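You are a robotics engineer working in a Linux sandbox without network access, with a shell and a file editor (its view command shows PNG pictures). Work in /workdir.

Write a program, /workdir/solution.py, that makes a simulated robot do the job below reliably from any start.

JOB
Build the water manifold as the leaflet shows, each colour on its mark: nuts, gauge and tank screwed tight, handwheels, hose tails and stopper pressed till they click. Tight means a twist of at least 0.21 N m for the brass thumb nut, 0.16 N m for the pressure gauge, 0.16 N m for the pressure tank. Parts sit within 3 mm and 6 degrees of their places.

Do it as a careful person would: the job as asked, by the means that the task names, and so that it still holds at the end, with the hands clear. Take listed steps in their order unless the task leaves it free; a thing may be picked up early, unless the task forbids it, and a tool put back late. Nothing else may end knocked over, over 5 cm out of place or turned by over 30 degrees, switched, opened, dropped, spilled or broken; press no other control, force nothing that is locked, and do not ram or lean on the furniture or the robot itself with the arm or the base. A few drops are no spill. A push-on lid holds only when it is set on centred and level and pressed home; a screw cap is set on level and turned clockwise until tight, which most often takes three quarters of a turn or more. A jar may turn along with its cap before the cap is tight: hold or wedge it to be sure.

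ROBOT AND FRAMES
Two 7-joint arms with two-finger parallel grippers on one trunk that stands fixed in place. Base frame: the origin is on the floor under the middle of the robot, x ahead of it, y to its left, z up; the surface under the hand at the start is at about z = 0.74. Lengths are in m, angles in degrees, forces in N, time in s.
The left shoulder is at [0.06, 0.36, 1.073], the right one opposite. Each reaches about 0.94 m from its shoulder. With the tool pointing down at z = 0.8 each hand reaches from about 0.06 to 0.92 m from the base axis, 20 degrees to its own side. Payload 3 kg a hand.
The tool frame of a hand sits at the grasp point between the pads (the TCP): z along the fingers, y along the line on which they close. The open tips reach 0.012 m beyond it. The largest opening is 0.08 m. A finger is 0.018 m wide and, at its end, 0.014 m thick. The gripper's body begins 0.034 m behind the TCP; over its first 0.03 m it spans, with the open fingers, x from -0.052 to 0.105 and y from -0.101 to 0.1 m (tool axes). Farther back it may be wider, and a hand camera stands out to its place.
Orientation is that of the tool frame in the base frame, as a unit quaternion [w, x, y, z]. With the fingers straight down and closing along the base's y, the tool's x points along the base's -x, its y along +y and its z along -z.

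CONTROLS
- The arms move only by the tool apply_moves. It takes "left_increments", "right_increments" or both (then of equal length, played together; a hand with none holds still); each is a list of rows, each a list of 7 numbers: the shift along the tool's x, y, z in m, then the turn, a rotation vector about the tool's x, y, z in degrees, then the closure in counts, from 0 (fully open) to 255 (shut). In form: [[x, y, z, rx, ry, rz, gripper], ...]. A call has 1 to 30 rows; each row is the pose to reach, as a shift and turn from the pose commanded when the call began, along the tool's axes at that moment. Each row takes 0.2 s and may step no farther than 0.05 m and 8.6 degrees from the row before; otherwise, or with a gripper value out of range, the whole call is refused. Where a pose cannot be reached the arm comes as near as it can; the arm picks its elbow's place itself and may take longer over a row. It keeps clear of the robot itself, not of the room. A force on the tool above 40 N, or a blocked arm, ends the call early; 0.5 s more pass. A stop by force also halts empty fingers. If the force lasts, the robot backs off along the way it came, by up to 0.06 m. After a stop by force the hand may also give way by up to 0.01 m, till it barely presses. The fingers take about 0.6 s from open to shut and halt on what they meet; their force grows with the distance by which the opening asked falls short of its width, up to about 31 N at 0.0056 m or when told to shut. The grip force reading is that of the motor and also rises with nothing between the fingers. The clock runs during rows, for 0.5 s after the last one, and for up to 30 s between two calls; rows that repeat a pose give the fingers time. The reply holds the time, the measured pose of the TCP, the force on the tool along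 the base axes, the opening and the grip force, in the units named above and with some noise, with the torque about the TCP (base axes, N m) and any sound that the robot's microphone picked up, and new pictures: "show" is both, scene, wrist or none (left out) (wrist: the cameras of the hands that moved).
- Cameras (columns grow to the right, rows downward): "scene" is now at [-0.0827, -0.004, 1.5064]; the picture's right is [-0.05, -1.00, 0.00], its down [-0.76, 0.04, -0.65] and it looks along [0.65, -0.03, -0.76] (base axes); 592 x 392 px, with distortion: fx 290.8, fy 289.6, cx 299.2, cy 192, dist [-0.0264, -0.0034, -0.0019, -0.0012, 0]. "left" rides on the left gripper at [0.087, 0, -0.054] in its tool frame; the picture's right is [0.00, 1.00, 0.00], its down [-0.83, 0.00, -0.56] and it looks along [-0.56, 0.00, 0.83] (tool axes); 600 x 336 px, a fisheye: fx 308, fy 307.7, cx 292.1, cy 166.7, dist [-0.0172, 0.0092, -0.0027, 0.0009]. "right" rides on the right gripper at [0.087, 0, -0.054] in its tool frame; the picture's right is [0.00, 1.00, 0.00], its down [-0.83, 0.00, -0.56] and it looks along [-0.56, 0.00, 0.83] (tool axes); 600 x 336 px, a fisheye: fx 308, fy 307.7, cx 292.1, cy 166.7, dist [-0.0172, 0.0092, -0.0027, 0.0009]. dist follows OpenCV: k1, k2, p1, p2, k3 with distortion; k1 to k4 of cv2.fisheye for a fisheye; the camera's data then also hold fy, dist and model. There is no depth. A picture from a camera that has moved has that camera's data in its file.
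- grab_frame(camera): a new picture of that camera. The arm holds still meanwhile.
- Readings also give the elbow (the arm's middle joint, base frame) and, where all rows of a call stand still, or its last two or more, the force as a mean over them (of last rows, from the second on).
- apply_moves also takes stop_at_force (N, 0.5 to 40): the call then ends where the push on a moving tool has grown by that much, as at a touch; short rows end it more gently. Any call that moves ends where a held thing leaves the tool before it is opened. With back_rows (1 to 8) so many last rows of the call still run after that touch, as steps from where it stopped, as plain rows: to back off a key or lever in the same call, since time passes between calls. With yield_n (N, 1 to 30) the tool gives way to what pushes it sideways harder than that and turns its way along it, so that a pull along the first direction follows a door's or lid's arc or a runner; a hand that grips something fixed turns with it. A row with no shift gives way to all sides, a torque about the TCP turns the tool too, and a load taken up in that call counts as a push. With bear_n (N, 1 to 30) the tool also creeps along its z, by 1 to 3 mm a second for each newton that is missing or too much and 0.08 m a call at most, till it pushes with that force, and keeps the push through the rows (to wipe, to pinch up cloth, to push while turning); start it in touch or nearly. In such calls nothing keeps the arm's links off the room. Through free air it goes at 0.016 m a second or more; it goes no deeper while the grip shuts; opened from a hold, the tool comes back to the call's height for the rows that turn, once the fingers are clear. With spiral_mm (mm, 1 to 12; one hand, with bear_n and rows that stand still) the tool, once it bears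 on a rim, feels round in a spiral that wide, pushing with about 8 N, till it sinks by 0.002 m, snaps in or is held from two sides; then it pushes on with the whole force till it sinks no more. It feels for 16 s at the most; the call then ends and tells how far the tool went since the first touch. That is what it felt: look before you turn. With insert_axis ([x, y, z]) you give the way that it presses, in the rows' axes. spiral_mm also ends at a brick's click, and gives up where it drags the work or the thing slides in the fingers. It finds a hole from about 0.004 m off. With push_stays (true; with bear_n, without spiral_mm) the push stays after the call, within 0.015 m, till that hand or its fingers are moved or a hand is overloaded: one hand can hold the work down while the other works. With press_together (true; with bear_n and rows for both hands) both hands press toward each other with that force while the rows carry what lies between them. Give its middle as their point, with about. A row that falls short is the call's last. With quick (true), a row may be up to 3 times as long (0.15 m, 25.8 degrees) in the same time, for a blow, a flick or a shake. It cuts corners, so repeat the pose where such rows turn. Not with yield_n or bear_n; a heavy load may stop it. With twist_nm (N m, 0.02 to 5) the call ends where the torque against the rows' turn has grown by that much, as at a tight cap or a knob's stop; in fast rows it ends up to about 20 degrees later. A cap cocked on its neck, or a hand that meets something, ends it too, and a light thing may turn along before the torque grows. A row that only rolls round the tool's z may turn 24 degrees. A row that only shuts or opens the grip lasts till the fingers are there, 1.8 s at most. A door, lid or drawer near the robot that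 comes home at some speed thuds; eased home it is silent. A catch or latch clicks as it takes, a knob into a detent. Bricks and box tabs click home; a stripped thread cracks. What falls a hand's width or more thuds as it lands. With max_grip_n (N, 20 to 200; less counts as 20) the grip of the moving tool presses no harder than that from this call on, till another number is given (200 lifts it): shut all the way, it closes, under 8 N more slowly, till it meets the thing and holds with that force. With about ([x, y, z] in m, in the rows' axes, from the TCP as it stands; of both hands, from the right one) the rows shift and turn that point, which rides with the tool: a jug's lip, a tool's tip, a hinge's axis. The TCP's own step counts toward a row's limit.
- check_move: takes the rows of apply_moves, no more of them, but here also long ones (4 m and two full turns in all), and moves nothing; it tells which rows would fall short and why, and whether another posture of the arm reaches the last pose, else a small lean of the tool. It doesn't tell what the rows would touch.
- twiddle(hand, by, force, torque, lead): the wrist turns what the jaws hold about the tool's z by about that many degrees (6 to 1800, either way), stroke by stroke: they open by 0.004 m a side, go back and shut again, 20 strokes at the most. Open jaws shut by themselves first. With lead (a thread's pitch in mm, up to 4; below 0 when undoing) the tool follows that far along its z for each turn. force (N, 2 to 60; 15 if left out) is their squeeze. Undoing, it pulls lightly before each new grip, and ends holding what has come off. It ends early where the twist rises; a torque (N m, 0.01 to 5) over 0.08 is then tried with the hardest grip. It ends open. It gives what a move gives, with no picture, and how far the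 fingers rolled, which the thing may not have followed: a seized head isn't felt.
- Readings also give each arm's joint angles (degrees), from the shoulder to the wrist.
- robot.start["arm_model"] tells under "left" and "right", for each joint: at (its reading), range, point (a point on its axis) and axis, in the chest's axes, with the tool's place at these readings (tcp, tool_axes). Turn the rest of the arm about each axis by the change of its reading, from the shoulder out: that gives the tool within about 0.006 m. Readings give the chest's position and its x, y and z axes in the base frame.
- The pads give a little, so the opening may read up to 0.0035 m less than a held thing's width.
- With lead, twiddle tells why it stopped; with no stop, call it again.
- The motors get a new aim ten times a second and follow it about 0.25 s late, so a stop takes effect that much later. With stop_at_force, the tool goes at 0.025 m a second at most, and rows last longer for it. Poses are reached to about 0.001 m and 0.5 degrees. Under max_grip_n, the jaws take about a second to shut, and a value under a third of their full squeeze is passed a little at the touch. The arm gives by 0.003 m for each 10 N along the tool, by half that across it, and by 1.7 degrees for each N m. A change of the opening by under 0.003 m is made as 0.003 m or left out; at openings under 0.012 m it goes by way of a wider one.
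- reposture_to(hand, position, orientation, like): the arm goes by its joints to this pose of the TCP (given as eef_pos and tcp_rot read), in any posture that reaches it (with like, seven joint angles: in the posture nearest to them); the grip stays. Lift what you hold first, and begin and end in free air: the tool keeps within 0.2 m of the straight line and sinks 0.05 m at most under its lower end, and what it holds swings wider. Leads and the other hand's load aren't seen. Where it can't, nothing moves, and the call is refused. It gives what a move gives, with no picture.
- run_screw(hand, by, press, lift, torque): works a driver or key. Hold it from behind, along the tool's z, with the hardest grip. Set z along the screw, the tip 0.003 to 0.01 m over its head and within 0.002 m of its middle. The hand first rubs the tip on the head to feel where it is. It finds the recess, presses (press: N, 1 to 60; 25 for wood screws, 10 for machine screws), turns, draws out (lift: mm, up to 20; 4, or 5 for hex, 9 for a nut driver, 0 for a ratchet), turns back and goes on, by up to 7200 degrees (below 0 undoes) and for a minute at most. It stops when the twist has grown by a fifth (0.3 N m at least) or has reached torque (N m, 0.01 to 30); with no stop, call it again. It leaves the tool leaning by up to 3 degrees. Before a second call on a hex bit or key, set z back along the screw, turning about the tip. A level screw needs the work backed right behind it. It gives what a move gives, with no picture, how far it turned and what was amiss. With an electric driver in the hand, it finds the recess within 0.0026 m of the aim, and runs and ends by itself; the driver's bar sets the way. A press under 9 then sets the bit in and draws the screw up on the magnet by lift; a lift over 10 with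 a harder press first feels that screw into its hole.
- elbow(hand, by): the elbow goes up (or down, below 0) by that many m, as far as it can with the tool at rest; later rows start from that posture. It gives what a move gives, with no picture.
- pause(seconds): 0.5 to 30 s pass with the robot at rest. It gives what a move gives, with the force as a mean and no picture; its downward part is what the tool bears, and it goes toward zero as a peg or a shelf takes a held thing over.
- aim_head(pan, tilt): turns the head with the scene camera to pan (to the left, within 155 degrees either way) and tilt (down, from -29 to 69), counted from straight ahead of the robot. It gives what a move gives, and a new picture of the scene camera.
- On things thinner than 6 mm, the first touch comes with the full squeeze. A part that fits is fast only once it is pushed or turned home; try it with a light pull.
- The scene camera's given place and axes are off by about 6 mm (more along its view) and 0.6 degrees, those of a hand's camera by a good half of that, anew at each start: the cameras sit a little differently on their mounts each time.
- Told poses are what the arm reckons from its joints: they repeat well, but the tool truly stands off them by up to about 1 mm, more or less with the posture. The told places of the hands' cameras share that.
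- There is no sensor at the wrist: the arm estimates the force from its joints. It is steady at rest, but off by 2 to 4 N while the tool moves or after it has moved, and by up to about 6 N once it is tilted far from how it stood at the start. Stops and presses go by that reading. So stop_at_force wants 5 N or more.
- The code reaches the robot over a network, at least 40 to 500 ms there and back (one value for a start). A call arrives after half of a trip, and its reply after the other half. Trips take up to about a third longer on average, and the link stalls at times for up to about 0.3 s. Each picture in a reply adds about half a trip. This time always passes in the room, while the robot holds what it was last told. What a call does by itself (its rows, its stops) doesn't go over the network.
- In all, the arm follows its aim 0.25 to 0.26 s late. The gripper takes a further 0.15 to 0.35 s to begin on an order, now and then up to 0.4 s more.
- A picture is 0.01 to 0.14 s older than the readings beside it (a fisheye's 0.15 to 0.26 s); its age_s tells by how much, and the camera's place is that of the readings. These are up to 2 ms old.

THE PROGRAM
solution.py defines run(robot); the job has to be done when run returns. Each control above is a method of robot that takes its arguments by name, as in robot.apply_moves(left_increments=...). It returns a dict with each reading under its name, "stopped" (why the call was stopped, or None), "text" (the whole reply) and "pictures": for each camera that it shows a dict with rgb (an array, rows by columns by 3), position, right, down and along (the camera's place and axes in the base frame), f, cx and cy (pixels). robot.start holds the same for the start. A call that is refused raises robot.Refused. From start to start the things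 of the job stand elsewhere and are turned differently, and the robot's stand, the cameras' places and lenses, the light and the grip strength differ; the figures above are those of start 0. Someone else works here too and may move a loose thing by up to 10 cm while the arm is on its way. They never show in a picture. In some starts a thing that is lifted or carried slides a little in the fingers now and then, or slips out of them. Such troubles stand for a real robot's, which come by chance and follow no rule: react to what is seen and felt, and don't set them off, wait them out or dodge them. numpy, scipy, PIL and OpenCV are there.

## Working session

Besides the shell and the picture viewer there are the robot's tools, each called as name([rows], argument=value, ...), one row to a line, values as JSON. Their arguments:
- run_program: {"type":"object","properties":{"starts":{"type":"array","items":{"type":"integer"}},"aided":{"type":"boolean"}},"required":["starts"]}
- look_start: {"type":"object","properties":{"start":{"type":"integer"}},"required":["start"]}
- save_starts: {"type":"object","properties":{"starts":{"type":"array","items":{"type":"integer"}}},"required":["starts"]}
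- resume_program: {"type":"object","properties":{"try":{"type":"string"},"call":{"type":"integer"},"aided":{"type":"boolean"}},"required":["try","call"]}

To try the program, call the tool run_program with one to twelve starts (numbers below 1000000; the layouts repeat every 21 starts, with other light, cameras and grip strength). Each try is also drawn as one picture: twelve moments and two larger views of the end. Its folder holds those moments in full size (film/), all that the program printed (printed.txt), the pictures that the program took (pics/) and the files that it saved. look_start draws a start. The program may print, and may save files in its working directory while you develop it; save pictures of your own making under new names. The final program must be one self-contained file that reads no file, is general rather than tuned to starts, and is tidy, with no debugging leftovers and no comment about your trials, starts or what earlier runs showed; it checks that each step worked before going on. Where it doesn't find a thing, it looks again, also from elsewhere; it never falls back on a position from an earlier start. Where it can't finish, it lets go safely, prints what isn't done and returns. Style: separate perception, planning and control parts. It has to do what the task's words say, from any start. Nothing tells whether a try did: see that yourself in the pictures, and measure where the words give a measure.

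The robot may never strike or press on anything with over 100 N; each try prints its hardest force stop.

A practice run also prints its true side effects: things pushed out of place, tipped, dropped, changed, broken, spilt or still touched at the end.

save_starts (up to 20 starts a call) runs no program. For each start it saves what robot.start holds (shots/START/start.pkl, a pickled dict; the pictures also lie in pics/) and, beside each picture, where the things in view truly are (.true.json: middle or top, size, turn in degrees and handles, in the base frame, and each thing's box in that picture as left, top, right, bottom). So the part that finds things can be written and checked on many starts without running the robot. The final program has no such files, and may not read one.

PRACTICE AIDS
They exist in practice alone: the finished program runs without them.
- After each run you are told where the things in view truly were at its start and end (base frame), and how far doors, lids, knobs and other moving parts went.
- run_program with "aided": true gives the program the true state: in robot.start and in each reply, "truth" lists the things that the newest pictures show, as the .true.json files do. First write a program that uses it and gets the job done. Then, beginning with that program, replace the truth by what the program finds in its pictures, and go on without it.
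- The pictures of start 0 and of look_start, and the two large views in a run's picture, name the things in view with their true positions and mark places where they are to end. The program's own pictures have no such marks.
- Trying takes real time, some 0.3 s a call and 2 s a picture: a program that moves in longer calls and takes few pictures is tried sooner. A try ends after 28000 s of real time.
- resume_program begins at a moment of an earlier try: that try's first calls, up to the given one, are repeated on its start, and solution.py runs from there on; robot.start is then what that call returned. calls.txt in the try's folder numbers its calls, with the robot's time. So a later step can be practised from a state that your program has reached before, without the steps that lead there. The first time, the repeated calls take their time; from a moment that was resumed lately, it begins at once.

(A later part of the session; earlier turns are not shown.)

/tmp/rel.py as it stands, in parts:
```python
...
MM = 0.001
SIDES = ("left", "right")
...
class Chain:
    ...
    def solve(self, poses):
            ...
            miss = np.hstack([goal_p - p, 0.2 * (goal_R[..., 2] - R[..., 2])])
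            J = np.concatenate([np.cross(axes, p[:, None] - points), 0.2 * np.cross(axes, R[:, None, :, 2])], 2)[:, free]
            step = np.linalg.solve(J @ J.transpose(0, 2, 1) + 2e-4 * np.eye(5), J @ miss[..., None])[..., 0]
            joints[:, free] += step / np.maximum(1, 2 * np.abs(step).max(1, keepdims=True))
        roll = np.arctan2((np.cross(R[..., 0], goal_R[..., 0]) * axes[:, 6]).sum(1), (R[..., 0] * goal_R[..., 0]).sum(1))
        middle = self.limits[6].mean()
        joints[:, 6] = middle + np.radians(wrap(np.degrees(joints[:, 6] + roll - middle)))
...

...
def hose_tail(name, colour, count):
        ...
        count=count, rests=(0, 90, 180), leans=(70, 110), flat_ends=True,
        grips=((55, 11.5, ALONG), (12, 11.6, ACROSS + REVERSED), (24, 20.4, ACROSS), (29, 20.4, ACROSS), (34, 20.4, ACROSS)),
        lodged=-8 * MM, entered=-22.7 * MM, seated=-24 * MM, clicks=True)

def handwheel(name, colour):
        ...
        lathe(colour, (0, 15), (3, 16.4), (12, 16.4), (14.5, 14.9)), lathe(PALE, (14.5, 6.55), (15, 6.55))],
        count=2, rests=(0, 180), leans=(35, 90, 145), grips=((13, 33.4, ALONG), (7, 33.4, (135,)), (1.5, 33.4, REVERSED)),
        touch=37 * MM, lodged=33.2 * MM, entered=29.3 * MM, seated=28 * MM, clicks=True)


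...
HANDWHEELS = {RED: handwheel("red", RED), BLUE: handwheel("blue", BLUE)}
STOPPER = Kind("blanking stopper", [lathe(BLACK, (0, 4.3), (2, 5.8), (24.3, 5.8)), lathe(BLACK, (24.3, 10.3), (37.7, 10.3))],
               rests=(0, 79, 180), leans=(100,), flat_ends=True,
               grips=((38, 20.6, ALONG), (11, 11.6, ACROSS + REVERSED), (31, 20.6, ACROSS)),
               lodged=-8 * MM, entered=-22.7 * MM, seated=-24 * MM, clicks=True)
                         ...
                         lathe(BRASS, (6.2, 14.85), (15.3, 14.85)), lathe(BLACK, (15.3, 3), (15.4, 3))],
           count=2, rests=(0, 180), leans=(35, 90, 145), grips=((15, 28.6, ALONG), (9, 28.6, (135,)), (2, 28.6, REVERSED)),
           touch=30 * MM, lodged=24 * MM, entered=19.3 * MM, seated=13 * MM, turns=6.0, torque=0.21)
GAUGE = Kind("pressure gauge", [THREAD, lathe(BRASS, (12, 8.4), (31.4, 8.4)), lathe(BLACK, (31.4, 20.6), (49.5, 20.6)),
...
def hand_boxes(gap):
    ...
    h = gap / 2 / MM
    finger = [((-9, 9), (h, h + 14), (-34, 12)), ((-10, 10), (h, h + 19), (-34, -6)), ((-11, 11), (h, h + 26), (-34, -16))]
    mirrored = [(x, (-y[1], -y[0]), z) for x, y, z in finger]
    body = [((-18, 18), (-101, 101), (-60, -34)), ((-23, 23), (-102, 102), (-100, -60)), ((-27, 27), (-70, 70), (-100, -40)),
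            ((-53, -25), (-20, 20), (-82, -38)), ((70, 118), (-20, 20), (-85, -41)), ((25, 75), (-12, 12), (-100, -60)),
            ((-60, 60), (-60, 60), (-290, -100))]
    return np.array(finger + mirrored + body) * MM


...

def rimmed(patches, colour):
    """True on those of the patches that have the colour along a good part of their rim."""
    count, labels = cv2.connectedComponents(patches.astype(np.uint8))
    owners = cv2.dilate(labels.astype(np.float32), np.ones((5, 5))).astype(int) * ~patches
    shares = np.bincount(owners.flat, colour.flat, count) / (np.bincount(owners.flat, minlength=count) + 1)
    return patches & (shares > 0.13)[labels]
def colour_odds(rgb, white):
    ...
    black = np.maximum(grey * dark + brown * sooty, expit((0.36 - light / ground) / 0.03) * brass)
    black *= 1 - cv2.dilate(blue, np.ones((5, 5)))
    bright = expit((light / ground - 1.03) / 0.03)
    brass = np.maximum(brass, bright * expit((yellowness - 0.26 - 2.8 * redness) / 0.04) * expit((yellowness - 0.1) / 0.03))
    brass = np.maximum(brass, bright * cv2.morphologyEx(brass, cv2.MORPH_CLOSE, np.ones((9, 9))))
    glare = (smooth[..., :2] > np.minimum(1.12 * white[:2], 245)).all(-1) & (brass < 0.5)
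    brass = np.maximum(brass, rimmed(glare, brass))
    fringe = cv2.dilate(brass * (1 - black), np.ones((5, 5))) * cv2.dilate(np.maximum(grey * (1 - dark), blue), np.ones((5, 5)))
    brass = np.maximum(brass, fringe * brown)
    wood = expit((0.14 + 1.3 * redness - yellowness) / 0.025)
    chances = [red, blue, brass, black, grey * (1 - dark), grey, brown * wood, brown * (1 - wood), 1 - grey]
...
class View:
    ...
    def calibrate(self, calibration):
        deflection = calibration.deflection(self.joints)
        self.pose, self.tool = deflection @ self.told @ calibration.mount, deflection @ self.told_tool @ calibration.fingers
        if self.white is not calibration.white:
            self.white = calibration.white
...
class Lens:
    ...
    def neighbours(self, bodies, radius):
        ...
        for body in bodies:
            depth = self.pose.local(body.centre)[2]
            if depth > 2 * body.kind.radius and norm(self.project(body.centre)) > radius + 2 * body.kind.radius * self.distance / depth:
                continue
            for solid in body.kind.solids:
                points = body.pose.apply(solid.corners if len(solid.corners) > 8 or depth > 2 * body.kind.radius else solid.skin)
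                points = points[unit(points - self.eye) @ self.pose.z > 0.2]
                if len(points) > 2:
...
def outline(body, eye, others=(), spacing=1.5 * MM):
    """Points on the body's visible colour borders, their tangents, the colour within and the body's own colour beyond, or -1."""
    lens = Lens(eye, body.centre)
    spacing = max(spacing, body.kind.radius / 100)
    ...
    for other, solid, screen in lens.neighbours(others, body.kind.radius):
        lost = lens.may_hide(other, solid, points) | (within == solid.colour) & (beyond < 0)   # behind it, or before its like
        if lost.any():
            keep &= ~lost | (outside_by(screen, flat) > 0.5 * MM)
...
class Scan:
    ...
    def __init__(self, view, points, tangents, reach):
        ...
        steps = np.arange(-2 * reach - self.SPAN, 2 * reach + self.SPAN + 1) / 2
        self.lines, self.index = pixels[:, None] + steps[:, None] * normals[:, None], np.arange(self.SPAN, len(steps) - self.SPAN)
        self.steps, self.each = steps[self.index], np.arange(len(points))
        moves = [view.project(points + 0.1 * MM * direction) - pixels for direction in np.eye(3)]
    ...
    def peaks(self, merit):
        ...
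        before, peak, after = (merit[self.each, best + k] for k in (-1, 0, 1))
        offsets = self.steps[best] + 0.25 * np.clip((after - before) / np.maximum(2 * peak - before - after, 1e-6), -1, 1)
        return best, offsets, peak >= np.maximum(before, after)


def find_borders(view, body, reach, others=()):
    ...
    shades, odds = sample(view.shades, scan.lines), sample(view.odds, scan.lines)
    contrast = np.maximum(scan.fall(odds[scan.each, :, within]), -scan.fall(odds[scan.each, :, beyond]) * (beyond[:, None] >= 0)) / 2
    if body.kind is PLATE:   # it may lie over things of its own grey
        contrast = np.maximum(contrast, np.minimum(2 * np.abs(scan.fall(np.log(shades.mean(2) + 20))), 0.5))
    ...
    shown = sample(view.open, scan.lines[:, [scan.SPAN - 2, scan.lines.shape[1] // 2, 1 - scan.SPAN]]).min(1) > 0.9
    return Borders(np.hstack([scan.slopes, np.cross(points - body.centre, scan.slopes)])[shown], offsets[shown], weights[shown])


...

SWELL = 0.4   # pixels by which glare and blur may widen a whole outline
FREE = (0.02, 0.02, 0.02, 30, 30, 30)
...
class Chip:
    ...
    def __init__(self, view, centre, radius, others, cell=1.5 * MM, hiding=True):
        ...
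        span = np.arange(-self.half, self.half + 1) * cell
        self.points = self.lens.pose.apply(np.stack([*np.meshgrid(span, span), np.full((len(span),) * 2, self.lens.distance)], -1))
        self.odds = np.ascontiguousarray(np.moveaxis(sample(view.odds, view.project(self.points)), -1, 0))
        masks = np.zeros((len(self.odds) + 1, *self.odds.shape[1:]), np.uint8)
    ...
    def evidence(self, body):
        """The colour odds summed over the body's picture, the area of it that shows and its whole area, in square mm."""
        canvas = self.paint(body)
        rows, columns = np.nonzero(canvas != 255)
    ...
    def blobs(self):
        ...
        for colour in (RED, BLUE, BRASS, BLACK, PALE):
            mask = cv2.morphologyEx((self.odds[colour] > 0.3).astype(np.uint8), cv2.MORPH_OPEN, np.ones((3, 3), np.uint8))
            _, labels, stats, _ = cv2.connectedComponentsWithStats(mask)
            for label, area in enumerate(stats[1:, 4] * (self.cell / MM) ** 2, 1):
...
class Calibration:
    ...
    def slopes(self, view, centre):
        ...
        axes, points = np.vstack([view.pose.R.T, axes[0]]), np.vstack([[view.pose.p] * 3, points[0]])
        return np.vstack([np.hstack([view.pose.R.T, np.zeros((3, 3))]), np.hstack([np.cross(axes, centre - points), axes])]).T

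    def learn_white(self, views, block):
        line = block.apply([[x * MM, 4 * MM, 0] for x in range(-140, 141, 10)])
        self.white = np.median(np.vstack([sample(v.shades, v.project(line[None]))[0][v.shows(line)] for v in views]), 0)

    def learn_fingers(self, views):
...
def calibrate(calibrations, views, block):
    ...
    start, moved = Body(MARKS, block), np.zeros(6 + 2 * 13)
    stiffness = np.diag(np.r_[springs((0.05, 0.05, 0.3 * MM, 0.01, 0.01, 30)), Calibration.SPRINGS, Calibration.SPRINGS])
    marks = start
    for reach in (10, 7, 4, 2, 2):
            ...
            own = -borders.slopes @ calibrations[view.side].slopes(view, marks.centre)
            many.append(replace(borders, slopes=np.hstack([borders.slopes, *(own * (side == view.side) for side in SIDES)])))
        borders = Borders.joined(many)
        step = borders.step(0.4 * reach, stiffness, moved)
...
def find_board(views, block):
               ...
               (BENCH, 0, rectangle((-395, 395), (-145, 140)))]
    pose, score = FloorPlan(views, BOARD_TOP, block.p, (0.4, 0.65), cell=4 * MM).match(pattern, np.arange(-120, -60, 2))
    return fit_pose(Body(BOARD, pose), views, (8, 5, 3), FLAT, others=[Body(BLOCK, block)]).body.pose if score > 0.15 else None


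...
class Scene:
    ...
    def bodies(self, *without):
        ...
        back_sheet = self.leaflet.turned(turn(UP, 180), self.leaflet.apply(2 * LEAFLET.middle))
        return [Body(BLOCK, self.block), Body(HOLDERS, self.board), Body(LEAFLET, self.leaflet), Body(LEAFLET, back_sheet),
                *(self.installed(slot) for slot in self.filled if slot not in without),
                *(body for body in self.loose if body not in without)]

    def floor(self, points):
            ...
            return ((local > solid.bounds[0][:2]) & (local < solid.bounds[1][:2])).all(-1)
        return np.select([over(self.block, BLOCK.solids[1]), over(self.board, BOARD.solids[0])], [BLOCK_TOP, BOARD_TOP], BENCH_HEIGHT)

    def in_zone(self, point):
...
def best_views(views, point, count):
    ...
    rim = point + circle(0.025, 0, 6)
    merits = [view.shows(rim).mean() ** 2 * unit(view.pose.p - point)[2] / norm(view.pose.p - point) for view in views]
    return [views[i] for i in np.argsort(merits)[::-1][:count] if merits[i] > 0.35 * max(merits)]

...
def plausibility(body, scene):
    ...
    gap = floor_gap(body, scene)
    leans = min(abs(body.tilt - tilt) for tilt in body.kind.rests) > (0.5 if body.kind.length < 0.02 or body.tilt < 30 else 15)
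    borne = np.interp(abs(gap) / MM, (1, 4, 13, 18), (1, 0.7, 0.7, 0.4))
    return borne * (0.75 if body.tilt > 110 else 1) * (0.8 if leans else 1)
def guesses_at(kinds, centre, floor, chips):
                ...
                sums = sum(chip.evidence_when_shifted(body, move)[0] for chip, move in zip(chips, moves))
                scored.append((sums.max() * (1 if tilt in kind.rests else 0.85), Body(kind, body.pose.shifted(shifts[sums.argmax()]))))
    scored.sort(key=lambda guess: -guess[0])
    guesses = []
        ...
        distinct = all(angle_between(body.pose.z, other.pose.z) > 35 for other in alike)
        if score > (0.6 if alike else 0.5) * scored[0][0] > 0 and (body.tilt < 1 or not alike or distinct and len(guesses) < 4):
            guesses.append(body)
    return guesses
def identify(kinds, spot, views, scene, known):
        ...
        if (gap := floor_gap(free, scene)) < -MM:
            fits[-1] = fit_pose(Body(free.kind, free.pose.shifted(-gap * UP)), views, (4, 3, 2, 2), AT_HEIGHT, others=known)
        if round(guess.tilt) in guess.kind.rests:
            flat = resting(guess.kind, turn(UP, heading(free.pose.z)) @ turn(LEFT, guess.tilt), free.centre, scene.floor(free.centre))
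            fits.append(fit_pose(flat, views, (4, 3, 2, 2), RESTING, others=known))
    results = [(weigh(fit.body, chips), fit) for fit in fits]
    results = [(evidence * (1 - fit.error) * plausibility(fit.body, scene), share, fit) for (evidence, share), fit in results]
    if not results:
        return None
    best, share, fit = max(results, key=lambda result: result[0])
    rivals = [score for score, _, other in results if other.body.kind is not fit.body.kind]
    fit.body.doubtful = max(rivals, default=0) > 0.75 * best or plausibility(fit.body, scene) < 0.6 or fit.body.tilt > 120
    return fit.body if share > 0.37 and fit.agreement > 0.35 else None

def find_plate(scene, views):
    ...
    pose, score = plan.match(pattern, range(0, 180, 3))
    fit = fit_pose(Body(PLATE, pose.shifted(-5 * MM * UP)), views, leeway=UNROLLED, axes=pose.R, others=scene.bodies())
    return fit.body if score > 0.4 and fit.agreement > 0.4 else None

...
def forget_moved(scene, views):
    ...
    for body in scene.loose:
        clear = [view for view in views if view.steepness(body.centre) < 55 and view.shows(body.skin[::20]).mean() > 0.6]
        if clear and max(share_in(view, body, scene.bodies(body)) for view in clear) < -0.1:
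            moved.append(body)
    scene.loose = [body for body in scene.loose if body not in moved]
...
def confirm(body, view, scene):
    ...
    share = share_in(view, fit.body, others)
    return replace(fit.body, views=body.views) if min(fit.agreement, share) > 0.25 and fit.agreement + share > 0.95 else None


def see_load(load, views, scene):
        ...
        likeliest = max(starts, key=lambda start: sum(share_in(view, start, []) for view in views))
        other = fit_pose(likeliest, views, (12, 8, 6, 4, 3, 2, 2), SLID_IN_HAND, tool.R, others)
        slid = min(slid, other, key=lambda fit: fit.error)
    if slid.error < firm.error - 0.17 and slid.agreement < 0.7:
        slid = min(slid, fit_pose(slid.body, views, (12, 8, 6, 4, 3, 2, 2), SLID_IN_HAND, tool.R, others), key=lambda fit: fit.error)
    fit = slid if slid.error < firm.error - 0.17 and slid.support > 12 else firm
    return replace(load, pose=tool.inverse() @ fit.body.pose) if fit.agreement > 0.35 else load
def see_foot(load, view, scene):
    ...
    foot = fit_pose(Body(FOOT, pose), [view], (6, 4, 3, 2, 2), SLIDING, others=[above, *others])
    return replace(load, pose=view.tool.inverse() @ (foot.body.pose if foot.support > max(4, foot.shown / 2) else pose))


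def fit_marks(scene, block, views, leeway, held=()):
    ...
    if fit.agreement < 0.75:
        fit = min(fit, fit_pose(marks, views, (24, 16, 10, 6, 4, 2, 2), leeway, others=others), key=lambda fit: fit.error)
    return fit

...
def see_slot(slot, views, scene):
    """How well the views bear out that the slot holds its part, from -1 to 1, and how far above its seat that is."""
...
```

```bash
cd /workdir; cat > /tmp/tidy1.py <<'EOF'
exec(open('/workdir/dev/ed.py').read())
# ---- geometry
sub('10','''            J = np.concatenate([np.cross(axes, p[:, None] - points), 0.2 * np.cross(axes, R[:, None, :, 2])], 2)[:, free]
''','''            shifts, swings = np.cross(axes, p[:, None] - points), np.cross(axes, R[:, None, :, 2])
            J = np.concatenate([shifts, 0.2 * swings], 2)[:, free]
''')
sub('10','''        roll = np.arctan2((np.cross(R[..., 0], goal_R[..., 0]) * axes[:, 6]).sum(1), (R[..., 0] * goal_R[..., 0]).sum(1))
''','''        x, goal_x = R[..., 0], goal_R[..., 0]
        roll = np.arctan2((np.cross(x, goal_x) * axes[:, 6]).sum(1), (x * goal_x).sum(1))
''')
# ---- shapes
sub('20','''        grips=((55, 11.5, ALONG), (12, 11.6, ACROSS + REVERSED), (24, 20.4, ACROSS), (29, 20.4, ACROSS), (34, 20.4, ACROSS)),
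''','''        grips=((55, 11.5, ALONG), (12, 11.6, ACROSS + REVERSED), *((height, 20.4, ACROSS) for height in (24, 29, 34))),
''')
sub('20','''        count=2, rests=(0, 180), leans=(35, 90, 145), grips=((13, 33.4, ALONG), (7, 33.4, (135,)), (1.5, 33.4, REVERSED)),
''','''        count=2, rests=(0, 180), leans=(35, 90, 145),
        grips=((13, 33.4, ALONG), (7, 33.4, (135,)), (1.5, 33.4, REVERSED)),
''')
sub('20','''STOPPER = Kind("blanking stopper", [lathe(BLACK, (0, 4.3), (2, 5.8), (24.3, 5.8)), lathe(BLACK, (24.3, 10.3), (37.7, 10.3))],
''','''STOPPER = Kind("blanking stopper", [lathe(BLACK, (0, 4.3), (2, 5.8), (24.3, 5.8)),
                                    lathe(BLACK, (24.3, 10.3), (37.7, 10.3))],
''')
sub('20','''           count=2, rests=(0, 180), leans=(35, 90, 145), grips=((15, 28.6, ALONG), (9, 28.6, (135,)), (2, 28.6, REVERSED)),
''','''           count=2, rests=(0, 180), leans=(35, 90, 145),
           grips=((15, 28.6, ALONG), (9, 28.6, (135,)), (2, 28.6, REVERSED)),
''')
sub('20','''    finger = [((-9, 9), (h, h + 14), (-34, 12)), ((-10, 10), (h, h + 19), (-34, -6)), ((-11, 11), (h, h + 26), (-34, -16))]
''','''    finger = [((-9, 9), (h, h + 14), (-34, 12)), ((-10, 10), (h, h + 19), (-34, -6)),
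              ((-11, 11), (h, h + 26), (-34, -16))]
''')
sub('20','''    body = [((-18, 18), (-101, 101), (-60, -34)), ((-23, 23), (-102, 102), (-100, -60)), ((-27, 27), (-70, 70), (-100, -40)),
            ((-53, -25), (-20, 20), (-82, -38)), ((70, 118), (-20, 20), (-85, -41)), ((25, 75), (-12, 12), (-100, -60)),
            ((-60, 60), (-60, 60), (-290, -100))]
''','''    body = [((-18, 18), (-101, 101), (-60, -34)), ((-23, 23), (-102, 102), (-100, -60)),
            ((-27, 27), (-70, 70), (-100, -40)), ((-53, -25), (-20, 20), (-82, -38)),
            ((70, 118), (-20, 20), (-85, -41)), ((25, 75), (-12, 12), (-100, -60)),
            ((-60, 60), (-60, 60), (-290, -100))]
''')
# ---- views
sub('30','''    brass = np.maximum(brass, bright * expit((yellowness - 0.26 - 2.8 * redness) / 0.04) * expit((yellowness - 0.1) / 0.03))
''','''    gleam = expit((yellowness - 0.26 - 2.8 * redness) / 0.04) * expit((yellowness - 0.1) / 0.03)
    brass = np.maximum(brass, bright * gleam)
''')
sub('30','''    fringe = cv2.dilate(brass * (1 - black), np.ones((5, 5))) * cv2.dilate(np.maximum(grey * (1 - dark), blue), np.ones((5, 5)))
    brass = np.maximum(brass, fringe * brown)
''','''    fringe = widened(brass * (1 - black)) * widened(np.maximum(grey * (1 - dark), blue))
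    brass = np.maximum(brass, fringe * brown)
''')
sub('30','''    black *= 1 - cv2.dilate(blue, np.ones((5, 5)))
''','''    black *= 1 - widened(blue)
''')
sub('30','''    owners = cv2.dilate(labels.astype(np.float32), np.ones((5, 5))).astype(int) * ~patches
''','''    owners = widened(labels.astype(np.float32)).astype(int) * ~patches
''')
sub('30','''def rimmed(patches, colour):''','''def widened(image):
    return cv2.dilate(image, np.ones((5, 5)))


def rimmed(patches, colour):''')
sub('30','''        self.pose, self.tool = deflection @ self.told @ calibration.mount, deflection @ self.told_tool @ calibration.fingers
''','''        self.pose = deflection @ self.told @ calibration.mount
        self.tool = deflection @ self.told_tool @ calibration.fingers
''')
sub('30','''            depth = self.pose.local(body.centre)[2]
            if depth > 2 * body.kind.radius and norm(self.project(body.centre)) > radius + 2 * body.kind.radius * self.distance / depth:
                continue
            for solid in body.kind.solids:
                points = body.pose.apply(solid.corners if len(solid.corners) > 8 or depth > 2 * body.kind.radius else solid.skin)
''','''            depth, size = self.pose.local(body.centre)[2], 2 * body.kind.radius
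            if depth > size and norm(self.project(body.centre)) > radius + size * self.distance / depth:
                continue
            for solid in body.kind.solids:
                points = body.pose.apply(solid.corners if len(solid.corners) > 8 or depth > size else solid.skin)
''')
sub('30','''    """Points on the body's visible colour borders, their tangents, the colour within and the body's own colour beyond, or -1."""
''','''    """Points on the body's visible borders, their tangents, the colour within, and its own colour beyond or else -1."""
''')
sub('30','''        lost = lens.may_hide(other, solid, points) | (within == solid.colour) & (beyond < 0)   # behind it, or before its like
''','''        blends_in = (within == solid.colour) & (beyond < 0)
        lost = lens.may_hide(other, solid, points) | blends_in
''')
sub('30','''        self.lines, self.index = pixels[:, None] + steps[:, None] * normals[:, None], np.arange(self.SPAN, len(steps) - self.SPAN)
''','''        self.lines = pixels[:, None] + steps[:, None] * normals[:, None]
        self.index = np.arange(self.SPAN, len(steps) - self.SPAN)
''')
sub('30','''        offsets = self.steps[best] + 0.25 * np.clip((after - before) / np.maximum(2 * peak - before - after, 1e-6), -1, 1)
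        return best, offsets, peak >= np.maximum(before, after)
''','''        skew = np.clip((after - before) / np.maximum(2 * peak - before - after, 1e-6), -1, 1)
        return best, self.steps[best] + 0.25 * skew, peak >= np.maximum(before, after)
''')
sub('30','''    contrast = np.maximum(scan.fall(odds[scan.each, :, within]), -scan.fall(odds[scan.each, :, beyond]) * (beyond[:, None] >= 0)) / 2
''','''    ending, beginning = scan.fall(odds[scan.each, :, within]), -scan.fall(odds[scan.each, :, beyond])
    contrast = np.maximum(ending, beginning * (beyond[:, None] >= 0)) / 2
''')
sub('30','''    return Borders(np.hstack([scan.slopes, np.cross(points - body.centre, scan.slopes)])[shown], offsets[shown], weights[shown])
''','''    slopes = np.hstack([scan.slopes, np.cross(points - body.centre, scan.slopes)])
    return Borders(slopes[shown], offsets[shown], weights[shown])
''')
sub('30','''        self.points = self.lens.pose.apply(np.stack([*np.meshgrid(span, span), np.full((len(span),) * 2, self.lens.distance)], -1))
''','''        depth = np.full((len(span), len(span)), self.lens.distance)
        self.points = self.lens.pose.apply(np.stack([*np.meshgrid(span, span), depth], -1))
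''')
sub('30','''        """The colour odds summed over the body's picture, the area of it that shows and its whole area, in square mm."""
''','''        """The colour odds summed over the body's picture, the area that shows and the whole area, in square mm."""
''')
sub('30','''            mask = cv2.morphologyEx((self.odds[colour] > 0.3).astype(np.uint8), cv2.MORPH_OPEN, np.ones((3, 3), np.uint8))
''','''            mask = cv2.morphologyEx((self.odds[colour] > 0.3).astype(np.uint8), cv2.MORPH_OPEN, np.ones((3, 3)))
''')
# ---- scene
sub('40','''        return np.vstack([np.hstack([view.pose.R.T, np.zeros((3, 3))]), np.hstack([np.cross(axes, centre - points), axes])]).T
''','''        return np.block([[view.pose.R.T, np.zeros((3, 3))], [np.cross(axes, centre - points), axes]]).T
''')
sub('40','''        line = block.apply([[x * MM, 4 * MM, 0] for x in range(-140, 141, 10)])
        self.white = np.median(np.vstack([sample(v.shades, v.project(line[None]))[0][v.shows(line)] for v in views]), 0)
''','''        strip = block.apply([[x * MM, 4 * MM, 0] for x in range(-140, 141, 10)])
        shades = [sample(view.shades, view.project(strip[None]))[0][view.shows(strip)] for view in views]
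        self.white = np.median(np.vstack(shades), 0)
''')
sub('40','''    stiffness = np.diag(np.r_[springs((0.05, 0.05, 0.3 * MM, 0.01, 0.01, 30)), Calibration.SPRINGS, Calibration.SPRINGS])
''','''    stiffness = np.diag(np.r_[springs((0.05, 0.05, 0.3 * MM, 0.01, 0.01, 30)), np.tile(Calibration.SPRINGS, 2)])
''')
sub('40','''            many.append(replace(borders, slopes=np.hstack([borders.slopes, *(own * (side == view.side) for side in SIDES)])))
''','''            slopes = np.hstack([borders.slopes, *(own * (side == view.side) for side in SIDES)])
            many.append(replace(borders, slopes=slopes))
''')
sub('40','''    pose, score = FloorPlan(views, BOARD_TOP, block.p, (0.4, 0.65), cell=4 * MM).match(pattern, np.arange(-120, -60, 2))
''','''    plan = FloorPlan(views, BOARD_TOP, block.p, (0.4, 0.65), cell=4 * MM)
    pose, score = plan.match(pattern, np.arange(-120, -60, 2))
''')
sub('40','''    return fit_pose(Body(BOARD, pose), views, (8, 5, 3), FLAT, others=[Body(BLOCK, block)]).body.pose if score > 0.15 else None
''','''    if score <= 0.15:
        return None
    return fit_pose(Body(BOARD, pose), views, (8, 5, 3), FLAT, others=[Body(BLOCK, block)]).body.pose
''')
sub('40','''        return [Body(BLOCK, self.block), Body(HOLDERS, self.board), Body(LEAFLET, self.leaflet), Body(LEAFLET, back_sheet),
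''','''        return [Body(BLOCK, self.block), Body(HOLDERS, self.board),
                Body(LEAFLET, self.leaflet), Body(LEAFLET, back_sheet),
''')
sub('40','''        return np.select([over(self.block, BLOCK.solids[1]), over(self.board, BOARD.solids[0])], [BLOCK_TOP, BOARD_TOP], BENCH_HEIGHT)
''','''        levels = [over(self.block, BLOCK.solids[1]), over(self.board, BOARD.solids[0])]
        return np.select(levels, [BLOCK_TOP, BOARD_TOP], BENCH_HEIGHT)
''')
sub('40','''    merits = [view.shows(rim).mean() ** 2 * unit(view.pose.p - point)[2] / norm(view.pose.p - point) for view in views]
''','''    merits = [view.shows(rim).mean() ** 2 * unit(view.pose.p - point)[2] / norm(view.pose.p - point) for view in views]
''')
sub('40','''    leans = min(abs(body.tilt - tilt) for tilt in body.kind.rests) > (0.5 if body.kind.length < 0.02 or body.tilt < 30 else 15)
''','''    tolerance = 0.5 if body.kind.length < 0.02 or body.tilt < 30 else 15
    leans = min(abs(body.tilt - tilt) for tilt in body.kind.rests) > tolerance
''')
sub('40','''                scored.append((sums.max() * (1 if tilt in kind.rests else 0.85), Body(kind, body.pose.shifted(shifts[sums.argmax()]))))
''','''                score = sums.max() * (1 if tilt in kind.rests else 0.85)
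                scored.append((score, Body(kind, body.pose.shifted(shifts[sums.argmax()]))))
''')
sub('40','''        if score > (0.6 if alike else 0.5) * scored[0][0] > 0 and (body.tilt < 1 or not alike or distinct and len(guesses) < 4):
''','''        likely = score > (0.6 if alike else 0.5) * scored[0][0] > 0
        if likely and (body.tilt < 1 or not alike or distinct and len(guesses) < 4):
''')
sub('40','''            fits[-1] = fit_pose(Body(free.kind, free.pose.shifted(-gap * UP)), views, (4, 3, 2, 2), AT_HEIGHT, others=known)
        if round(guess.tilt) in guess.kind.rests:
            flat = resting(guess.kind, turn(UP, heading(free.pose.z)) @ turn(LEFT, guess.tilt), free.centre, scene.floor(free.centre))
''','''            raised = Body(free.kind, free.pose.shifted(-gap * UP))
            fits[-1] = fit_pose(raised, views, (4, 3, 2, 2), AT_HEIGHT, others=known)
        if round(guess.tilt) in guess.kind.rests:
            axes = turn(UP, heading(free.pose.z)) @ turn(LEFT, guess.tilt)
            flat = resting(guess.kind, axes, free.centre, scene.floor(free.centre))
''')
sub('40','''    results = [(weigh(fit.body, chips), fit) for fit in fits]
    results = [(evidence * (1 - fit.error) * plausibility(fit.body, scene), share, fit) for (evidence, share), fit in results]
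''','''    results = []
    for fit in fits:
        evidence, share = weigh(fit.body, chips)
        results.append((evidence * (1 - fit.error) * plausibility(fit.body, scene), share, fit))
''')
sub('40','''    rivals = [score for score, _, other in results if other.body.kind is not fit.body.kind]
    fit.body.doubtful = max(rivals, default=0) > 0.75 * best or plausibility(fit.body, scene) < 0.6 or fit.body.tilt > 120
''','''    rival = max((score for score, _, other in results if other.body.kind is not fit.body.kind), default=0)
    fit.body.doubtful = rival > 0.75 * best or plausibility(fit.body, scene) < 0.6 or fit.body.tilt > 120
''')
sub('40','''    fit = fit_pose(Body(PLATE, pose.shifted(-5 * MM * UP)), views, leeway=UNROLLED, axes=pose.R, others=scene.bodies())
''','''    fit = fit_pose(Body(PLATE, pose.shifted(-5 * MM * UP)), views, leeway=UNROLLED, axes=pose.R, others=scene.bodies())
''')
sub('40','''        clear = [view for view in views if view.steepness(body.centre) < 55 and view.shows(body.skin[::20]).mean() > 0.6]
''','''        clear = [view for view in views
                 if view.steepness(body.centre) < 55 and view.shows(body.skin[::20]).mean() > 0.6]
''')
sub('40','''    return replace(fit.body, views=body.views) if min(fit.agreement, share) > 0.25 and fit.agreement + share > 0.95 else None
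''','''    is_there = min(fit.agreement, share) > 0.25 and fit.agreement + share > 0.95
    return replace(fit.body, views=body.views) if is_there else None
''')
sub('40','''        other = fit_pose(likeliest, views, (12, 8, 6, 4, 3, 2, 2), SLID_IN_HAND, tool.R, others)
        slid = min(slid, other, key=lambda fit: fit.error)
    if slid.error < firm.error - 0.17 and slid.agreement < 0.7:
        slid = min(slid, fit_pose(slid.body, views, (12, 8, 6, 4, 3, 2, 2), SLID_IN_HAND, tool.R, others), key=lambda fit: fit.error)
''','''        slid = closer(slid, fit_pose(likeliest, views, (12, 8, 6, 4, 3, 2, 2), SLID_IN_HAND, tool.R, others))
    if slid.error < firm.error - 0.17 and slid.agreement < 0.7:
        slid = closer(slid, fit_pose(slid.body, views, (12, 8, 6, 4, 3, 2, 2), SLID_IN_HAND, tool.R, others))
''')
sub('30','''SWELL = 0.4 ''','''def closer(*fits):
    return min(fits, key=lambda fit: fit.error)


SWELL = 0.4 ''')
sub('40','''    return replace(load, pose=view.tool.inverse() @ (foot.body.pose if foot.support > max(4, foot.shown / 2) else pose))
''','''    if foot.support > max(4, foot.shown / 2):
        pose = foot.body.pose
    return replace(load, pose=view.tool.inverse() @ pose)
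''')
sub('40','''        fit = min(fit, fit_pose(marks, views, (24, 16, 10, 6, 4, 2, 2), leeway, others=others), key=lambda fit: fit.error)
''','''        fit = closer(fit, fit_pose(marks, views, (24, 16, 10, 6, 4, 2, 2), leeway, others=others))
''')
sub('40','''    seated, others = scene.installed(slot), [scene.installed(other) for other in scene.filled if (other.x, other.y) != (slot.x, slot.y)]
    starts = [Body(seated.kind, seated.pose.shifted(proud * UP)) for proud in np.arange(0, slot.kind.lodged - slot.kind.seated, 6 * MM)]
''','''    seated = scene.installed(slot)
    others = [scene.installed(other) for other in scene.filled if (other.x, other.y) != (slot.x, slot.y)]
    starts = [Body(seated.kind, seated.pose.shifted(proud * UP))
              for proud in np.arange(0, slot.kind.lodged - slot.kind.seated, 6 * MM)]
''')
EOF
python3 /tmp/tidy1.py; cat dev/ed.py; python3 dev/build.py release out=/tmp/rel.py; awk 'length($0)>120 {print NR": "$0}' /tmp/rel.py
```

```text
def sub(f,a,b,n=1):
    import glob
    p=glob.glob('/workdir/dev/src/'+f+'*')[0]; s=open(p).read(); assert s.count(a)>=1,('missing',f,a); assert n==0 or s.count(a)==n,(f,a,s.count(a)); open(p,'w').write(s.replace(a,b))
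2355 lines
1304:         bounds = min((corners[:, 2] - self.scene.floor(corners)).min(), fence - np.abs(self.scene.board.local(fenced)[:, 0]).max(initial=0))
1353:     bodies = [resting(load.kind, swing(axis, turn(UP, heading(axis)) @ turn(LEFT, tilt) @ UP) @ tool_axes() @ load.pose.R, (0, 0), 0)
1367:     ends = body.pose.apply([[0, 0, 0.13 * body.kind.length], [0, 0, 0.87 * body.kind.length]]) if 50 < body.tilt < 130 else ()
1406:                  tool_axes(spin + (spin_change - roll) * t / count + roll * rolled, start.z + (goal.z - start.z) * t / count))
1428:     return next(filter(None, (lowest_route(hand, goal, spin_change, obstacles, lane) for lane in (np.inf, MIDDLE_LANE))), None)
1437:         entry, way_out = (pose.shifted((np.clip(x, -lane, lane) - x) * board.x) for pose in (first, last) for x in board.local([pose.p])[:, 0])
1442:                    *(obstacles.room(pose, boxes, np.inf) for pose in halved([first] + inward) + halved([way_out] + outward)))
1465:     return spare > np.radians(2) and abs(path[-1, 2]) < np.radians(45) and not (scene and sticks_out(hand, path, scene).any())
1513:     stations = [(-0.01, 0, BLOCK_TOP, 0, 0.28, 0), (0, 0.02, BLOCK_TOP, -80, 0.26, 0), (0, 0.06, BLOCK_TOP, 80, 0.28, 10),
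1514:                 (0, 0.04, BLOCK_TOP, 0, 0.22, 25), (-0.13, 0.05, BOARD_TOP, 0, 0.28, 25), (-0.10, 0.32, BOARD_TOP, 0, 0.28, 25),
1515:                 (0.04, 0.32, BOARD_TOP, 0, 0.28, 10), (0.17, 0.32, BOARD_TOP, 0, 0.3, 0), (0.18, 0.08, BOARD_TOP, 0, 0.3, 0)]
1551:                 for aim, there, joints, short in zip(own, solved_there, *hand.chain.solve([aim.tool.backed(HOVER) for aim in own])):
1557:                         found.append(aim.dearer(travel + slant_of(aim.tool) / 5 + 30 * max(crossing, 0) + 200 * max(cramping, 0)))
1581:             distances = {other: cdist(body.skin[::9], other.skin[::9]).min() for other in self.scene.loose if other is not body}
1606:             return choices[-1].dearer(self.onward_cost(aim.hand, choices[-1].load) if wanted else 0) if choices else None
1608:         return self.best([Aim(hand, tool, width, carrying + 800 * max(norm((tool.p - body.centre)[:2]) - 0.03, 0), body=body)
1630:             aim = self.best([Aim(hand, tool, 0, body=body) for tool in fingertip_poses(body, point, direction) for hand in self.hands], complete)
1679:                     yield tool, opening, Load(load.kind, tool.inverse() @ load.pose, width * MM), (back + 2 * max(AMPLE_ROOM - room, 0)) / MM
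1698:                 pairs.append((Aim(giver, tool, opening_for(load.width, 10 * MM), extra), Aim(taker, tool @ relative, opening, extra, taken)))
1701:             poses = ((give.tool, np.vstack([swept_hand(give.opening), load.box])), (take.tool, swept_hand(take.opening)))
1713:         for spot in grid[(cdist(grid[:, :2], obstacles.points[obstacles.points[:, 2] > BOARD_TOP + MM, :2][::5]).min(1) > 0.03)]:
1717:                 aims.append(Aim(hand, body.pose @ grip, opening_for(load.width, 10 * MM), crowding + 30 * (body.tilt > 170), body=body))
1721:             around = box_distance(aim.body.pose.local(obstacles.points), np.column_stack([kind.skin.min(0), kind.skin.max(0)])[None])
1739:         aims = [Aim(hand, Pose(spot, tool_axes(spin)), opening, 20 * norm(hand.tool.p - spot)) for hand in self.hands for spin in range(0, 360, 10)]
1746:             choices = [Aim(hand, viewpoint(hand, spot + offset * LEFT, spin, distance, lean), hand.gap, (25 - lean) / 2 + abs(spin) / 20)
1749:             aim = self.best(choices, lambda aim: aim if obstacles.room(aim.tool, hand_boxes(aim.opening)) >= TRAVEL_ROOM else None)
1829:         return View(self.link.reading["pictures"][self.side], self.side, self.joints, self.told_tool, self.gap).calibrate(self.calibration)
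1836:             rows.append([*origin.local(pose.p).tolist(), *previous.tolist(), int(round(255 * (1 - self.opening / WIDEST_OPENING)))])
1869:             self.command("reposture_to", hand=self.side, position=pose.p.tolist(), orientation=orientation, like=np.degrees(joints).tolist())
2048:             overviews = [view for hand in self.hands for view in self.views_from(hand, [overview_pose(hand, self.surveys)])]
2053:             views = [view for hand in self.hands[::-1] for view in self.views_from(hand, survey_poses(hand, block, attempt))]
2106:             nudge = next(filter(None, (self.planner.nudge(body) for body in self.scene.loose if body.kind is kind)), None)
2207:             if hand.tool.is_near(goal.shifted((hand.tool.p[2] - goal.p[2]) * UP), 3 * MM, 0.3 if slot.kind is PLATE else 3):
2280:             return self.inspect(slot, aim.hand.look(line(aim.hand.tool, aim.hand.tool.backed(0.05)))) < SEAT_TOLERANCE and tight
2319:             goal = Pose(slot.pose(self.scene.block, height + tcp).p, tool_axes(spin_of(hand.tool.R))) @ hand.calibration.fingers
```

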